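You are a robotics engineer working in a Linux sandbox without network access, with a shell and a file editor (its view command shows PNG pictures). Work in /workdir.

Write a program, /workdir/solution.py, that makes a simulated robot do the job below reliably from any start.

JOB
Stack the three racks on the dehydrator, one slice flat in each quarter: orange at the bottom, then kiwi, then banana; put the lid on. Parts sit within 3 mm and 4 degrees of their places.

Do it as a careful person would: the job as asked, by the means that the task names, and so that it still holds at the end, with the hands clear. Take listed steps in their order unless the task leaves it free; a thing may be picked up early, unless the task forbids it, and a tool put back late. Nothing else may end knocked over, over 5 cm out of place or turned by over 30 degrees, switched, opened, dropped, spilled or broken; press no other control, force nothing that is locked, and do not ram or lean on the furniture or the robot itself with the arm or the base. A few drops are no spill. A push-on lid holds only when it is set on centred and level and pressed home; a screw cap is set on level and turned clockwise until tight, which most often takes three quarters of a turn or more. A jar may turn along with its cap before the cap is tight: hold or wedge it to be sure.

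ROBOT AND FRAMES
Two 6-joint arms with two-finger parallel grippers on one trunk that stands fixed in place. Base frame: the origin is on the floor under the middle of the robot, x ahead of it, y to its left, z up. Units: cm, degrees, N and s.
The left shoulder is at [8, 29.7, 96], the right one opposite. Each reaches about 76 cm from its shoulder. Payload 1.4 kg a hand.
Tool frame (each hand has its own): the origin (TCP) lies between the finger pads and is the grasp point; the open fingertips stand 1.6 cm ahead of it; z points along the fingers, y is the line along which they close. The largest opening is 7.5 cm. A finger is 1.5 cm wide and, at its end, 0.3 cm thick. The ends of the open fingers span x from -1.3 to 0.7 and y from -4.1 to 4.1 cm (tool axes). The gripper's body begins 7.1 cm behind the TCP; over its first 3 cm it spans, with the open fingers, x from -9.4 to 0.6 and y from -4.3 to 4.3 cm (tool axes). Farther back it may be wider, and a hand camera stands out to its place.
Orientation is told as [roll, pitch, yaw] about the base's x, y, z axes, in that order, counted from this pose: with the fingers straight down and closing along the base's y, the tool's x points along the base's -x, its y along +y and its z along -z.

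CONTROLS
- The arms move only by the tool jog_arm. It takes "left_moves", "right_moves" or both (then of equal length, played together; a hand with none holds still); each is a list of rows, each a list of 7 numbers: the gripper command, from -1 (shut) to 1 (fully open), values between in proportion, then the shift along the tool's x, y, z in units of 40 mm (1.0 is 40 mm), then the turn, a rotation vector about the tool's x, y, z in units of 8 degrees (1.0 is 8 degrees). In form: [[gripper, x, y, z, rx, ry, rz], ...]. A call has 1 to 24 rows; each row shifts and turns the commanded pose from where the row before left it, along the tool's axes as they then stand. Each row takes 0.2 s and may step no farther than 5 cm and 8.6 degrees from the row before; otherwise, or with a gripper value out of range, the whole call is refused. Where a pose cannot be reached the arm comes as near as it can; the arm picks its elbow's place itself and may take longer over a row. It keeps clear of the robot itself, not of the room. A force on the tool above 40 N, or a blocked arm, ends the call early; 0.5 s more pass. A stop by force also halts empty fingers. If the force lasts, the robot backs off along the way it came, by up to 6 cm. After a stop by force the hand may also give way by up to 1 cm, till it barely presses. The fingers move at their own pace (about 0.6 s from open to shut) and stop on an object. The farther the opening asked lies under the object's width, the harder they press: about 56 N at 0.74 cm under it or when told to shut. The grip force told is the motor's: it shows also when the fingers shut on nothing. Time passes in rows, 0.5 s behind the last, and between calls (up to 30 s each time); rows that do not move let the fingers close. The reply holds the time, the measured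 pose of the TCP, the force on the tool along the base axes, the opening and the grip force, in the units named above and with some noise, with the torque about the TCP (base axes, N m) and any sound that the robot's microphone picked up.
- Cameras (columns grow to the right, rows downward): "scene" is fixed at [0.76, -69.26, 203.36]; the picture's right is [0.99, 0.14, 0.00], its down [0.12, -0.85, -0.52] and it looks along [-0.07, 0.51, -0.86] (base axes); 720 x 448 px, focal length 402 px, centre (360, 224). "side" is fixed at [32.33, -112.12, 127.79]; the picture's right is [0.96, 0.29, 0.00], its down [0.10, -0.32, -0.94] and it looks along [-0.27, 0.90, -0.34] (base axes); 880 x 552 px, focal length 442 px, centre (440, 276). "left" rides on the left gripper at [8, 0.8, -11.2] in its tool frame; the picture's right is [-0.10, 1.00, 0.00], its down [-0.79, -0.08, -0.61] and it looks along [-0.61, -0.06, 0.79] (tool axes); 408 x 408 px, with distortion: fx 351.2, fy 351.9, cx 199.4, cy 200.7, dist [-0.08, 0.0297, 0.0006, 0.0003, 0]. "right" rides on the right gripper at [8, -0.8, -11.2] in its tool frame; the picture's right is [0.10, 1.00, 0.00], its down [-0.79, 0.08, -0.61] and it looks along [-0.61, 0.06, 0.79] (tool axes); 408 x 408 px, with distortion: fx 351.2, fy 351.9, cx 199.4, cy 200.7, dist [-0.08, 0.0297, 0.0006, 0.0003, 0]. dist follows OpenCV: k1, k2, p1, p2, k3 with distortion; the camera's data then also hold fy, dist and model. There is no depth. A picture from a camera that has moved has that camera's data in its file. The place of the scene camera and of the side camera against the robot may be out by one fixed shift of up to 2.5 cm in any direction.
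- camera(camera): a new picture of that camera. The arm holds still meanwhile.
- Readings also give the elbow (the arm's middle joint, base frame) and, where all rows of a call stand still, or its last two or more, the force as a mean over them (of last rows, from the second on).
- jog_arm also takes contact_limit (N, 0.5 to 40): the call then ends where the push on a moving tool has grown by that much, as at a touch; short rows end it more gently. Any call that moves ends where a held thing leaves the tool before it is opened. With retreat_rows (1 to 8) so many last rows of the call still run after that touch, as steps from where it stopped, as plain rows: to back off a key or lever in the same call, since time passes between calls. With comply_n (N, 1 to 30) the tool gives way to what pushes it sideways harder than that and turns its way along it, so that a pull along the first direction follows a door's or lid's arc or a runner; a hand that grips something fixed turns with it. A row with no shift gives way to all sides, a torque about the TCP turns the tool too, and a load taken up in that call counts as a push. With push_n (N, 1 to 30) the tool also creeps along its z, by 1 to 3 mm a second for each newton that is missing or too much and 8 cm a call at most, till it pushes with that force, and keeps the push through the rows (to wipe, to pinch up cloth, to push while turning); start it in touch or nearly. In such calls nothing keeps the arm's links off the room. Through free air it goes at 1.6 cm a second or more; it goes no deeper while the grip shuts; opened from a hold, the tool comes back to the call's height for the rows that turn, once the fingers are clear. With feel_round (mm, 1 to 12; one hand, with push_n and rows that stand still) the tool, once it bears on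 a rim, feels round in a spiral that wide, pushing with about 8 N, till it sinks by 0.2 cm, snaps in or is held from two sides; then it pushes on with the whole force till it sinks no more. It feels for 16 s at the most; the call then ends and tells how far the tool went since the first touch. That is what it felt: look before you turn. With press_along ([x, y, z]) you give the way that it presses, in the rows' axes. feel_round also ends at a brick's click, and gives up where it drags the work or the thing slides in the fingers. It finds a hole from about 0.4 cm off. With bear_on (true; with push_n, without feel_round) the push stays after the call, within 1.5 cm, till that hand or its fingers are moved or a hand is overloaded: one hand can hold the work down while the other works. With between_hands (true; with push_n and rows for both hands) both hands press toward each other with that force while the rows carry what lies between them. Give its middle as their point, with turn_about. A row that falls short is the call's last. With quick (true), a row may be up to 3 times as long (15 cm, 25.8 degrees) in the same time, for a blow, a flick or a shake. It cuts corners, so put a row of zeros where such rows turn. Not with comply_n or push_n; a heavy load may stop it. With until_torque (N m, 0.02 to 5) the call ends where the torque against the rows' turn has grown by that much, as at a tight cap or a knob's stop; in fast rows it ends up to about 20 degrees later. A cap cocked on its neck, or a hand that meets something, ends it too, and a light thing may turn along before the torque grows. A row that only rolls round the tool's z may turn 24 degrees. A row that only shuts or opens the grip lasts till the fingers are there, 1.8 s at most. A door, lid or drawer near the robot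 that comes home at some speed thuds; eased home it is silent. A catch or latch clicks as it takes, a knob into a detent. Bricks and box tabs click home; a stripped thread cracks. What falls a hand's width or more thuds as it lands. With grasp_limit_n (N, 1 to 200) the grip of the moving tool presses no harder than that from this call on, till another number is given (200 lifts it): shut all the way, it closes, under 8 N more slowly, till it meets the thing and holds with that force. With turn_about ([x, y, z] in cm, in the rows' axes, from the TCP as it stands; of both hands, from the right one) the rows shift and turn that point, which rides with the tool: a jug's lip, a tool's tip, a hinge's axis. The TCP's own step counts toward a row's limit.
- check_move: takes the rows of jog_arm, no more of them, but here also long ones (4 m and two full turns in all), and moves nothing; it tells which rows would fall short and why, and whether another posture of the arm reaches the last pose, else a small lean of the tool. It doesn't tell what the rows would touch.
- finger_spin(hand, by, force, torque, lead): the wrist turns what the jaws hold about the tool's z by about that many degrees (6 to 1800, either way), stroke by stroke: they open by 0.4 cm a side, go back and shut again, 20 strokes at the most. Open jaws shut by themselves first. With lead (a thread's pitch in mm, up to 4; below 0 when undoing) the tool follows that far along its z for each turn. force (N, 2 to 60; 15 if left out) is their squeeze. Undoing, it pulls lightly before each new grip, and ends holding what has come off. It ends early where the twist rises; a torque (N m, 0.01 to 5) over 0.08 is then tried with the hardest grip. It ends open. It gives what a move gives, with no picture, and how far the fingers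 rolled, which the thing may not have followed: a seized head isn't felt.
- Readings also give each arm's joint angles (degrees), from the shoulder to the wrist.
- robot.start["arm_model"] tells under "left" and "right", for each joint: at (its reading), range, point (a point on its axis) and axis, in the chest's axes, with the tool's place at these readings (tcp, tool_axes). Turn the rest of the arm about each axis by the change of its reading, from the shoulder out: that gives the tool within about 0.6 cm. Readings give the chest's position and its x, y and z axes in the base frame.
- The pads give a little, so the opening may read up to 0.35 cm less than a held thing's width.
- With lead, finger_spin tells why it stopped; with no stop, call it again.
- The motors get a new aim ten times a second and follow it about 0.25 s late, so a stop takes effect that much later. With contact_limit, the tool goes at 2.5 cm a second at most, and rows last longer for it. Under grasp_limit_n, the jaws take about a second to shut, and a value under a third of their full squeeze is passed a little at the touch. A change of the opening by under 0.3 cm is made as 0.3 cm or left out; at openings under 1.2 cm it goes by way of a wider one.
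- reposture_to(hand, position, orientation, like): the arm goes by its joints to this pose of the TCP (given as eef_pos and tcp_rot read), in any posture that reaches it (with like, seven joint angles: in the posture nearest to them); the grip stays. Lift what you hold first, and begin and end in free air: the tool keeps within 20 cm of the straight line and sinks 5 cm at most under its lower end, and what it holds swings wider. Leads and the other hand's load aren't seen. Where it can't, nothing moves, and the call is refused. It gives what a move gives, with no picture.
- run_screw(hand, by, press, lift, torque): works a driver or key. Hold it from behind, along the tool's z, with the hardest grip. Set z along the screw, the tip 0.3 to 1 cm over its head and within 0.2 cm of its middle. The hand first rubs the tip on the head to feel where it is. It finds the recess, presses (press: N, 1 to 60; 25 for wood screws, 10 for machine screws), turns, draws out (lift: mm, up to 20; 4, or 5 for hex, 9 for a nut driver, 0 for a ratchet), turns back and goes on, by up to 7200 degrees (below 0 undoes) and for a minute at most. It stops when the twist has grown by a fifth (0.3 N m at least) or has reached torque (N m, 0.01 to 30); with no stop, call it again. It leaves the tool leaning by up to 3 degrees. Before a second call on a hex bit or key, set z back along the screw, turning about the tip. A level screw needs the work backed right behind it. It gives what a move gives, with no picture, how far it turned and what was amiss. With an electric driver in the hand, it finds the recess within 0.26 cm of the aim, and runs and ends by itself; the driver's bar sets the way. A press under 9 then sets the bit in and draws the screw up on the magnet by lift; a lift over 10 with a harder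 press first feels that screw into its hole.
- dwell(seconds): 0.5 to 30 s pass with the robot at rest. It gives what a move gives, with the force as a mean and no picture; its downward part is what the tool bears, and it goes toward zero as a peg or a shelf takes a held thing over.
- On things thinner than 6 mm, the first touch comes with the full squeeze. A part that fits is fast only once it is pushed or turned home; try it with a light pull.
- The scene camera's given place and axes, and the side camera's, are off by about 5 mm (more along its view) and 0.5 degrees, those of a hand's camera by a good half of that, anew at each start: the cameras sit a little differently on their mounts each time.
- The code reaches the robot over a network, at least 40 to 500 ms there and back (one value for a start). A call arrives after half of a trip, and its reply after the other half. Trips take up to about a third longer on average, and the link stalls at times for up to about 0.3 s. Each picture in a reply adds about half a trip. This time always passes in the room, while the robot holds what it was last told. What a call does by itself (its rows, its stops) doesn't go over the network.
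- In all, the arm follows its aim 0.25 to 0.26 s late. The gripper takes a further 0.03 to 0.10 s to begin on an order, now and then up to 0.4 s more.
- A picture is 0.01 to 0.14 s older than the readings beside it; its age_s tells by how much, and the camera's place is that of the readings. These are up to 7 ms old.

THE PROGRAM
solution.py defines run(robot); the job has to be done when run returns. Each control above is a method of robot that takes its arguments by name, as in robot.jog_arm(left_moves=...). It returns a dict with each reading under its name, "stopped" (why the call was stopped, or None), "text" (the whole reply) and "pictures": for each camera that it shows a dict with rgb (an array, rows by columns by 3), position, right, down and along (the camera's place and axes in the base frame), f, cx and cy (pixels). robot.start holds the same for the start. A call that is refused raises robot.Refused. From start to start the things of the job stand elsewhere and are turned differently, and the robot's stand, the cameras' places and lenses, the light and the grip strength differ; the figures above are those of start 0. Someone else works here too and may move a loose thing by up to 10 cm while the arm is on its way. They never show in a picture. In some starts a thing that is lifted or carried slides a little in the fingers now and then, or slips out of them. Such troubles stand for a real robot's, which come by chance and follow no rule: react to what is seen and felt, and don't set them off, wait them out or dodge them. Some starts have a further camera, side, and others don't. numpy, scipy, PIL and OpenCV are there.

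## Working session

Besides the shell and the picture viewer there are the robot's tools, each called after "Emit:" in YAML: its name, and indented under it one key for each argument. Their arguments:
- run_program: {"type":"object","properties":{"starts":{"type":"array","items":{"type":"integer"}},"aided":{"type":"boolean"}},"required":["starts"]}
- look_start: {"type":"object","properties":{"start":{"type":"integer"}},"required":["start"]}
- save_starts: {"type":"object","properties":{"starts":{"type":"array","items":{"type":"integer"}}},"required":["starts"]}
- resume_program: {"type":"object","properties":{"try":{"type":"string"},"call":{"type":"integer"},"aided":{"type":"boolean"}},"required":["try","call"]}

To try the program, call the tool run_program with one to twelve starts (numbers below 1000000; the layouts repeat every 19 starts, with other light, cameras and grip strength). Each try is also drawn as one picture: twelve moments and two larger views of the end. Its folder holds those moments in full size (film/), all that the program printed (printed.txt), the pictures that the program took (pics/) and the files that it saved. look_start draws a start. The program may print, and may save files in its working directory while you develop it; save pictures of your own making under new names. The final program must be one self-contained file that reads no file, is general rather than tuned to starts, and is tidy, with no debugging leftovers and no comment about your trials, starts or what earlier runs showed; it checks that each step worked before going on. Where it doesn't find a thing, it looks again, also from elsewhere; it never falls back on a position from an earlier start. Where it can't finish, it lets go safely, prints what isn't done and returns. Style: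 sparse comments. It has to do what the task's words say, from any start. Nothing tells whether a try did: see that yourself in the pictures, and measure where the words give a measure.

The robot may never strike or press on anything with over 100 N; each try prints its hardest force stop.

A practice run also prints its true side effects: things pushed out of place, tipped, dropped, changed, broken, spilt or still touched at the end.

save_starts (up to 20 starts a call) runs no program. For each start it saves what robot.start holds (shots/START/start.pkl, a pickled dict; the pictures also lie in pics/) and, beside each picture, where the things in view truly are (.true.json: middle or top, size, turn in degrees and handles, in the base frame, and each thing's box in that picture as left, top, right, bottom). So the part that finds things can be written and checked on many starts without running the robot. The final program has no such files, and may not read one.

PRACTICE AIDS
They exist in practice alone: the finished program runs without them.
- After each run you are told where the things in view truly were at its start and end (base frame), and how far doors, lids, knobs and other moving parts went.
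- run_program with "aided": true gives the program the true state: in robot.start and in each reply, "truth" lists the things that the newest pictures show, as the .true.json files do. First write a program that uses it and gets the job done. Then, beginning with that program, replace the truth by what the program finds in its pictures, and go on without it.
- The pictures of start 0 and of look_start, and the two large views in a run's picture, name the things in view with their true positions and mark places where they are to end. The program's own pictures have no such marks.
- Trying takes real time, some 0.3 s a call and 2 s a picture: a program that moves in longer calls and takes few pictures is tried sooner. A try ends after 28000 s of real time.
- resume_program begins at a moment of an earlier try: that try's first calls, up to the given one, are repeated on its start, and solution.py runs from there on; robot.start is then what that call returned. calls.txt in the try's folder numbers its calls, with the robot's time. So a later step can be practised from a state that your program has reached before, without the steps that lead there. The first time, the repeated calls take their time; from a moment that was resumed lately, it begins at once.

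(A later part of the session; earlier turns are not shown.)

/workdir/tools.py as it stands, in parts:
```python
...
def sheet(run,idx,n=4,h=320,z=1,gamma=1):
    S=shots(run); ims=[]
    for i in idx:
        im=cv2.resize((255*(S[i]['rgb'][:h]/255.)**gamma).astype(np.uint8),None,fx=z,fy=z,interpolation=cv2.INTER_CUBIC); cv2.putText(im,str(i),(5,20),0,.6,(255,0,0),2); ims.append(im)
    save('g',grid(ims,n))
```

```bash
cd /workdir && grep -v "ck$\|at grasp\|sits\|lower" runs/023_start6/notes.txt | sed -n '/MOVE orange/,/^\[29[3-9]/p' | cut -c1-150 | grep -v "grip\|seen"
```

```text
[74 146 p28] MOVE orange left 4.94 lean 36 [57.9  -6.31 75.38] to [58.01 24.   83.08] True
[83 164 p30] load 1.00 37 [-0.5  0.1  1.4  0.  -0.6  0. ] err[ 8.  2. -1.] t1
[83 164 p30] rack 1.00 218 [ 2.4  0.7  0.9 -0.1 -0.5  0.1]
[91 172 p30] at put [ 0.  -0.4  0.3  0.1 -0.1  0. ] F [1.8, -1.1, 2.3] T[57.3, 23.9, 82.8] 45 t0
[94 175 p31] laid [-0.25 -1.09  0.  ] true (array([-4.25, -4.35]), 0, 0.4)
[94 175 p31] MOVE orange left 3.97 lean 32 [58.01  1.43 75.51] to [59.27 15.33 83.21] True
[104 194 p33] load 1.00 37 [ 1.3 -0.1  1.7 -0.1 -0.5 -0. ] err[ 8. -1.  1.] t1
[104 194 p33] rack none
[107 197 p33] at put [ 0.6 -0.3  1.2  0.1 -0.1  0.2] F [-1.2, 0.9, 0.1] T[58.5, 15.3, 82.8] 75 t0
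[110 200 p34] laid [0.28 0.33 0.  ] true (array([-4.34,  4.35]), 0, 0.4)
[110 200 p34] MOVE orange right 3.89 lean 32 [ 58.21 -13.64  75.51] to [57.68 -2.48 75.24] False
[123 226 p36] load 1.00 38 [-0.2 -0.1  0.4  0.  -0.   0. ] err[ 7. -4. -1.] t0
[127 231 p36] at put [ 1.5 -0.6  1.1  0.1  0.1  0.1] F [-0.3, -0.7, 1.4] T[57.0, -2.0, 75.1] 18 t0
[130 234 p37] laid [1.47 1.19 2.69] true (array([-0.35, 21.25]), 0, -7.3)
[130 234 p37] MOVE orange left 4.89 lean 32 [57.83 -2.36 75.51] to [50.6  14.1  83.21] True
[144 265 p39] load 0.92 34 [-0.8 -0.2  2.4 -0.2  0.1 -0. ] err[ 6.  0. -0.] t0
[144 265 p39] rack 0.96 278 [ 1.3 -7.4  0.3  0.  -0.2  0.1]
[144 265 p39] moved rack [ 1.3 -7.4  0.3  0.  -0.2  0.1]
[151 273 p39] at put [1.2 0.  1.1 0.1 0.2 0. ] F [0.3, -0.5, 0.9] T[50.2, 13.4, 82.9] 36 t1
[154 276 p40] laid [ 1.39 -0.4   0.  ] true (array([4.25, 5.06]), 0, 0.4)
[154 276 p40] MOVE orange left 5.70 lean 32 [59.26 15.27 83.16] to [59.44 14.57 83.16] True
[163 289 p42] load 1.00 39 [-0.7  0.   0.6 -0.1 -0.2 -0. ] err[ 7. -1.  0.] t1
[163 289 p42] rack none
[167 294 p42] at put [ 0.9 -0.6  1.7  0.2  0.2  0.1] F [0.7, 0.1, 0.6] T[58.8, 14.7, 82.8] 78 t0
[170 296 p43] laid [1.24 1.61 0.  ] true (array([-4.45,  4.97]), 0, 0.4)
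[170 296 p43] MOVE orange left 3.78 lean 36 [58.03 23.82 83.16] to [58.21 23.25 83.16] True
[181 313 p45] load 0.97 37 [ 0.6 -0.   2.1 -0.  -0.2 -0. ] err[ 7. -0. -0.] t0
[181 313 p45] rack 1.00 194 [-0.1  6.4  1.2 -0.1 -0.2 -0.1]
[189 322 p45] at put [-0.4  0.4  0.  -0.1 -0.2  0. ] F [2.1, -1.0, 0.7] T[57.4, 23.8, 82.7] 39 t0
[192 324 p46] laid [-0.25  2.62  0.  ] true (array([-4.35, -4.34]), 0, 0.4)
[192 324 p46] MOVE orange right 3.58 lean 28 [ 58.7  -21.1   75.58] to [56.68 -2.5  75.24] False
[203 348 p48] load 1.00 35 [-1.3 -0.1  1.   0.   0.3  0. ] err[ 5. -4.  0.] t0
[211 357 p48] at put [ 2.9 -0.1  1.   0.2  0.8 -0.1] F [0.2, 0.4, 6.9] T[56.3, -1.9, 75.0] 37 t0
[214 360 p49] laid [3.1  2.37 3.38] true (array([ 0.33, 21.06]), 0, -7.3)
[214 360 p49] MOVE orange left 4.72 lean 32 [56.99 -2.27 75.58] to [49.33 22.14 83.28] True
[227 390 p51] load 0.90 35 [ 1.5  0.   0.9  0.1 -0.2  0. ] err[ 6.  0. -1.] t0
[227 390 p51] rack 0.97 213 [ 0.6 -1.5 -0.5  0.  -0.   0. ]
[229 393 p51] at put [ 0.8  0.6  1.2 -0.1 -0.1 -0.2] F [-0.5, -0.3, 0.9] T[48.9, 22.0, 82.9] 5 t0
[232 396 p52] laid [ 0.81 -2.19  0.  ] true (array([ 4.34, -3.64]), 0, 0.4)
[232 396 p52] MOVE orange left 4.39 lean 32 [57.81 23.63 83.19] to [58.07 23.32 83.19] True
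[242 409 p54] load 1.00 39 [ 2.6 -0.1 -0.1 -0.   0.2 -0. ] err[ 6. -0. -0.] t0
[242 409 p54] rack 1.00 189 [ 0.7  6.   1.  -0.1 -0.1  0.1]
[248 416 p54] at put [-0.4 -0.1  0.4 -0.1  0.  -0. ] F [-0.8, 0.7, -0.8] T[57.6, 24.2, 82.8] 32 t0
[251 418 p55] laid [1.05 5.14 0.  ] true (array([-4.59, -4.61]), 0, 0.4)
[251 418 p55] MOVE orange left 5.02 lean 4 [49.4  21.73 83.22] to [49.3  22.17 83.22] True
[261 434 p57] load 0.97 36 [-1.1  0.1  0.6  0.   0.5  0. ] err[ 5. -0.  1.] t0
[261 434 p57] rack 0.99 170 [ 0.9  5.   0.7 -0.  -0.   0.1]
[266 440 p57] at put [ 0.3 -0.1  1.9  0.1  0.2 -0.1] F [-0.2, 0.6, -0.4] T[48.9, 22.9, 83.0] 88 t0
[269 442 p58] laid [1.03 0.77 0.  ] true (array([ 4.31, -4.54]), 0, 0.4)
[269 442 p58] MOVE orange left 4.39 lean 32 [59.46 14.14 83.39] to [59.29 14.76 83.39] True
[279 455 p60] load 1.00 35 [-2.5  0.   0.2 -0.1 -0.1 -0. ] err[ 6. -2.  2.] t0
[279 455 p60] rack none
[283 460 p60] at put [ 1.4 -0.6  0.6  0.   0.3 -0.2] F [-1.6, 0.7, -0.3] T[58.7, 15.0, 82.9] 81 t0
[286 463 p61] laid [-0.01  0.17  0.  ] true (array([-4.39,  4.66]), 0, 0.4)
[288 466 p62] FINAL [ 2.25 -7.36  0.  ] [0.98 0.97 0.  ] [ 0.67 -3.18  0.  ] [1.35 3.19 0.  ]
[288 466 p62] MOVE orange left 3.29 lean 24 [50.88 12.86 83.33] to [50.65 13.6  83.33] True
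[290 470 p63] forget orange [50.88 12.86 83.33]
[292 474 p64] TROUBLE the orange is gone from its place
[292 474 p64] TROUBLE no orange slice can be brought to its quarter
[292 474 p64] TROUBLE no orange slice can be brought to its quarter
[294 477 p65] FINAL [ 2.23 -7.37  0.  ] [0.98 0.96 0.  ] [ 0.63 -3.23  0.  ] [0.05 2.63 0.  ]
[294 477 p65] MOVE orange left 3.29 lean 24 [50.87 12.89 83.29] to [50.65 13.63 83.29] True
[296 482 p66] forget orange [50.87 12.89 83.29]
[300 488 p68] MOVE orange left 3.30 lean 24 [50.88 12.92 83.28] to [50.65 13.65 83.28] True
[302 493 p69] forget orange [50.88 12.92 83.28]
[304 497 p70] TROUBLE the orange is gone from its place
[306 499 p71] FINAL [ 2.22 -7.34  0.  ] [0.98 0.93 0.  ] [ 0.7  -3.15  0.  ] [0.08 2.28 0.  ]
[306 499 p71] MOVE orange left 3.28 lean 24 [50.88 12.93 83.27] to [50.65 13.67 83.27] True
[308 504 p72] forget orange [50.88 12.93 83.27]
[310 508 p73] TROUBLE the orange is gone from its place
[312 510 p74] FINAL [ 1.24 -0.37  0.  ] [0.03 7.89 0.  ] [-0.32  3.83  0.  ] [0.17 3.09 0.  ]
[312 510 p74] MOVE orange left 3.76 lean 0 [49.44 23.01 83.33] to [49.43 22.22 83.33] True
[322 524 p76] load 1.00 37 [ 0.   0.1  0.7 -0.   0.7 -0. ] err[ 6. -2.  2.] t0
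[322 524 p76] rack 0.99 159 [0.3 2.3 0.  0.1 0.  0.2]
[325 528 p76] at put [-0.8  0.   0.7 -0.1 -0.1 -0.2] F [-1.5, 0.5, 0.1] T[48.7, 22.9, 82.8] 11 t0
[328 531 p77] laid [-0.39  1.09  0.  ] true (array([ 4.41, -4.56]), 0, 0.4)
[330 533 p78] moved rack [ 0.2 -7.1  0.7  0.1 -0.1 -0. ]
[330 533 p78] FINAL [ 1.25 -0.39  0.  ] [-1.31  8.2   0.  ] [-0.31  3.7   0.  ] [1.65 2.34 0.  ]
[330 533 p78] MOVE orange left 3.36 lean 0 [49.44 22.33 83.43] to [49.57 21.51 83.43] True
[340 547 p80] load 1.00 37 [-0.4  0.1  1.4  0.   0.9  0. ] err[ 7. -4.  4.] t0
[340 547 p80] rack 0.99 154 [1.  5.4 0.5 0.1 0.  0.3]
[347 555 p80] at put [ 0.2  0.5  1.6  0.1  0.1 -0. ] F [-1.9, 0.5, -0.1] T[48.8, 22.9, 82.9] 24 t0
[350 558 p81] laid [0.69 1.31 0.  ] true (array([ 4.31, -4.54]), 0, 0.4)
[352 560 p82] FINAL [ 2.18 -7.4   0.  ] [0.63 1.46 0.  ] [ 0.64 -3.22  0.  ] [1.65 2.25 0.  ]
[354 562 p83] MOVE rack left 7.13 lean 20 [48.81 40.26 74.59] to [54.44 18.32 85.69] True
[356 567 p84] moved rack [-36.7  -6.6   0.2   0.    0.1  -0. ]
[356 567 p84] TROUBLE the rack lies elsewhere
[358 571 p85] moved rack [ 0.2 -6.6 -0.1  0.   0.  -0.1]
[358 571 p85] MOVE rack left 7.14 lean 20 [45.2  39.33 74.61] to [54.54 17.68 85.71] True
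[367 588 p87] load 0.97 535 [-0.1 -0.   0.5 -0.   0.2  0.1] err[ 7. -5.  3.] t1
[373 595 p88] load 0.98 546 [ 0.4  0.1  0.1  0.4 -1.6 -0.9] err[ 6. -8.  1.] t2
[373 595 p88] TROUBLE the rack did not go down
[376 602 p89] load 0.99 564 [ 0.1  0.4 -2.8  0.9 -0.2 -3.1] err[ 9. -4.  2.] t1
[381 607 p90] load 1.00 566 [-0.   0.   0.   0.   0.1 -0. ] err[ 9. -3.  2.] t0
[386 615 p91] MOVE rack left 7.14 lean 20 [45.29 39.5  74.64] to [54.58 17.71 85.73] True
[395 632 p93] load 0.97 541 [ 0.5  0.5  0.1 -0.   0.1  0.2] err[ 7. -5.  3.] t1
[401 639 p94] load 0.99 547 [ 0.2 -0.1  0.2 -0.1 -1.  -0.9] err[ 6. -7.  1.] t2
[401 639 p94] TROUBLE the rack did not go down
[404 646 p95] load 0.99 551 [ 0.1  0.1 -0.1  0.  -0.  -0.1] err[ 8. -3.  3.] t1
[410 652 p96] load 1.00 558 [-0.1  0.   0.   0.1  0.3 -0.1] err[ 9. -5.  2.] t0
[415 659 p97] MOVE rack left 7.14 lean 20 [45.48 39.25 74.62] to [54.58 17.72 85.73] True
[425 678 p99] load 0.96 538 [0.5 0.5 0.6 0.  0.1 0.2] err[ 7. -6.  3.] t0
[430 683 p100] load 0.99 556 [ 0.5  0.1  0.1  0.4 -1.7 -0.8] err[ 7. -7.  2.] t2
[430 683 p100] TROUBLE the rack did not go down
[433 690 p101] load 0.99 557 [ 0.1  0.1 -0.1  0.  -0.  -0.1] err[ 9. -4.  3.] t0
[437 694 p102] load 1.00 561 [-0.   0.   0.   0.2  0.1 -0.1] err[ 9. -3.  2.] t0
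[442 701 p103] MOVE rack left 7.14 lean 20 [45.6  39.24 74.65] to [54.59 17.74 85.74] True
[452 719 p105] load 0.98 549 [ 0.3  0.3  0.5 -0.   0.1 -0. ] err[ 7. -6.  3.] t0
[458 727 p106] load 0.99 552 [ 0.3 -0.1  0.2 -0.1 -1.2 -0.8] err[ 6. -8.  1.] t2
[458 727 p106] TROUBLE the rack did not go down
[461 733 p107] load 0.99 557 [ 0.1  0.1 -0.1  0.  -0.  -0.1] err[ 9. -4.  3.] t1
[466 739 p108] load 1.00 560 [-0.   0.   0.   0.1  0.  -0.1] err[ 9. -5.  3.] t0
[471 746 p109] MOVE rack left 7.14 lean 20 [45.73 39.12 74.66] to [54.6  17.75 85.73] True
[481 764 p111] load 0.96 535 [ 0.7  0.7  0.8 -0.   0.1  0.1] err[ 7. -6.  3.] t1
[488 772 p112] load 0.98 546 [ 0.3 -0.1  0.1  0.  -1.1 -0.5] err[ 6. -8.  2.] t2
[488 772 p112] TROUBLE the rack did not go down
[491 779 p113] load 1.00 556 [ 0.1  0.1 -0.1  0.  -0.  -0.1] err[ 9. -4.  3.] t1
[495 783 p114] load 1.00 557 [ 0.   0.1  0.   0.2 -0.1 -0.2] err[ 9. -4.  3.] t0
[500 790 p115] MOVE rack left 7.14 lean 20 [45.84 39.11 74.65] to [54.6  17.76 85.73] True
[510 808 p117] load 0.97 538 [-0.   0.1  0.1 -0.   0.1  0.1] err[ 7. -6.  3.] t1
[516 815 p118] load 0.98 546 [ 0.4  0.1  0.1  0.4 -1.3 -0.5] err[ 7. -7.  2.] t2
[516 815 p118] TROUBLE the rack did not go down
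[519 821 p119] load 0.99 554 [ 0.1  0.1 -0.1  0.  -0.  -0.1] err[ 9. -2.  3.] t0
[523 826 p120] load 0.99 555 [ 0.   0.  -0.   0.  -0.  -0.1] err[ 9. -4.  3.] t0
[528 833 p121] MOVE rack left 7.14 lean 20 [45.91 39.13 74.67] to [54.6  17.76 85.74] True
[537 850 p123] load 0.96 535 [ 0.9  0.8  0.3  0.   0.1 -2.5] err[ 7. -5.  3.] t1
[543 856 p124] load 0.98 550 [ 0.3 -0.1  0.1 -0.1 -1.2 -0.8] err[ 7. -7.  2.] t2
[543 856 p124] TROUBLE the rack did not go down
[546 863 p125] load 0.99 557 [ 0.1  0.2 -0.1  0.  -0.  -0. ] err[ 9. -4.  2.] t0
[549 866 p126] load 1.00 558 [ 0.   0.  -0.   0.1 -0.  -0.1] err[ 9. -4.  2.] t0
[554 873 p127] MOVE rack left 7.14 lean 20 [46.02 38.98 74.65] to [54.6  17.77 85.74] True
[565 892 p129] load 0.98 546 [-0.1  0.   0.8  0.   0.  -0. ] err[ 6. -6.  3.] t1
[570 899 p130] load 0.98 551 [ 0.4  0.   0.2  0.3 -1.7 -0.9] err[ 7. -7.  2.] t2
[570 899 p130] TROUBLE the rack did not go down
[573 905 p131] load 0.99 557 [ 0.1  0.1 -0.1  0.  -0.  -0.1] err[10. -4.  2.] t0
[577 910 p132] load 1.00 562 [-0.   0.   0.   0.1  0.1 -0.1] err[ 9. -3.  3.] t0
[582 916 p133] MOVE rack left 7.14 lean 20 [46.19 39.09 74.67] to [54.59 17.77 85.75] True
[592 935 p135] load 0.97 536 [-0.2 -0.1  0.2  0.   0.1 -0.2] err[ 7. -5.  3.] t0
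[598 942 p136] load 0.99 550 [ 0.2 -0.   0.1  0.1 -0.9 -0.7] err[ 6. -7.  2.] t2
[598 942 p136] TROUBLE the rack did not go down
[601 948 p137] load 1.00 565 [ 0.5  0.8 -2.9  1.1 -0.6 -3.7] err[10. -4.  3.] t0
[606 954 p138] load 1.00 567 [-0.   0.   0.   0.   0.1 -0. ] err[ 9. -3.  3.] t0
[609 958 p138] GAVE UP too many tries failed
```

```bash
cd /workdir && sed -n '/^\[356/,/^\[40[2-9]/p' runs/023_start6/notes.txt | cut -c1-190; python -c "
from tools import *
sheet((23,6),[38,39,62,63,87,88],n=3,h=340)"
```

```text
[356 567 p84] moved rack [-36.7  -6.6   0.2   0.    0.1  -0. ]
[356 567 p84] TROUBLE the rack lies elsewhere
[356 567 p84] ck
[358 571 p85] moved rack [ 0.2 -6.6 -0.1  0.   0.  -0.1]
[358 571 p85] MOVE rack left 7.14 lean 20 [45.2  39.33 74.61] to [54.54 17.68 85.71] True
[360 576 p86] seen rack [-0.6  0.6 -0.2  0.   0.1  0.1] err[ 8. -3.  2.] t0
[362 579 p86] at grasp [ 0.5 -0.9 -0.2  0.4 -0.2  0.4] lag [0. 0. 0. 0. 0. 0.] F [0.0, -0.5, 1.1]
[364 581 p86] grip 3.18 2.52 28.10
[367 588 p87] load 0.97 535 [-0.1 -0.   0.5 -0.   0.2  0.1] err[ 7. -5.  3.] t1
[370 592 p87] lower [-3.8 -1.7 -5.2  0.6 -0.1 -0.2] 0.62 F [-2.6, 1.4, -1.5]
[371 594 p87] lower [-2.5 -3.  -3.7  0.8 -0.4 -0.2] 0.43 F [3.2, 0.6, 4.2]
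[372 595 p87] lower [-2.  -2.9 -1.6  0.9 -0.3 -0.2] 0.22 F [-1.6, 0.4, 13.8]
[373 595 p88] load 0.98 546 [ 0.4  0.1  0.1  0.4 -1.6 -0.9] err[ 6. -8.  1.] t2
[373 595 p88] sits [-0.15 -0.36  0.24] [ 0.62  0.22 -0.15  0.26] T[53.8, 18.1, 87.5] 7 t2 T[53.6, 19.1, 78.2] 8 t0
[373 595 p88] TROUBLE the rack did not go down
[376 602 p89] load 0.99 564 [ 0.1  0.4 -2.8  0.9 -0.2 -3.1] err[ 9. -4.  2.] t1
[380 607 p89] lower [-1.5  0.   0.4 -0.   0.  -0.3] 0.01 F [-0.6, -0.1, 3.1]
[381 607 p90] load 1.00 566 [-0.   0.   0.   0.   0.1 -0. ] err[ 9. -3.  2.] t0
[384 611 p90] ck
[386 615 p91] MOVE rack left 7.14 lean 20 [45.29 39.5  74.64] to [54.58 17.71 85.73] True
[388 620 p92] seen rack [-0.3 -0.  -0.1  0.   0.1  0. ] err[ 9. -5.  2.] t0
[390 623 p92] at grasp [-0.3 -0.8 -0.8  0.1 -0.3  0.1] lag [0. 0. 0. 0. 0. 0.] F [-0.8, -0.4, 0.6]
[392 625 p92] grip 3.18 2.52 28.10
[395 632 p93] load 0.97 541 [ 0.5  0.5  0.1 -0.   0.1  0.2] err[ 7. -5.  3.] t1
[398 636 p93] lower [-2.7 -1.  -5.   0.5 -0.1 -0.1] 0.56 F [-2.1, 0.3, -0.8]
[399 638 p93] lower [-2.4 -2.2 -3.1  0.9 -0.6 -0.4] 0.38 F [0.6, 0.3, 3.3]
[400 639 p93] lower [-1.5 -2.5 -1.8  0.8 -1.1 -0.5] 0.22 F [-0.3, 0.9, 12.3]
[401 639 p94] load 0.99 547 [ 0.2 -0.1  0.2 -0.1 -1.  -0.9] err[ 6. -7.  1.] t2
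[401 639 p94] sits [-0.16 -0.3   0.25] [ 0.63  0.23 -0.13  0.27] T[53.9, 18.1, 87.5] 7 t2 T[53.6, 19.1, 78.2] 8 t0
[401 639 p94] TROUBLE the rack did not go down
[404 646 p95] load 0.99 551 [ 0.1  0.1 -0.1  0.  -0.  -0.1] err[ 8. -3.  3.] t1
```

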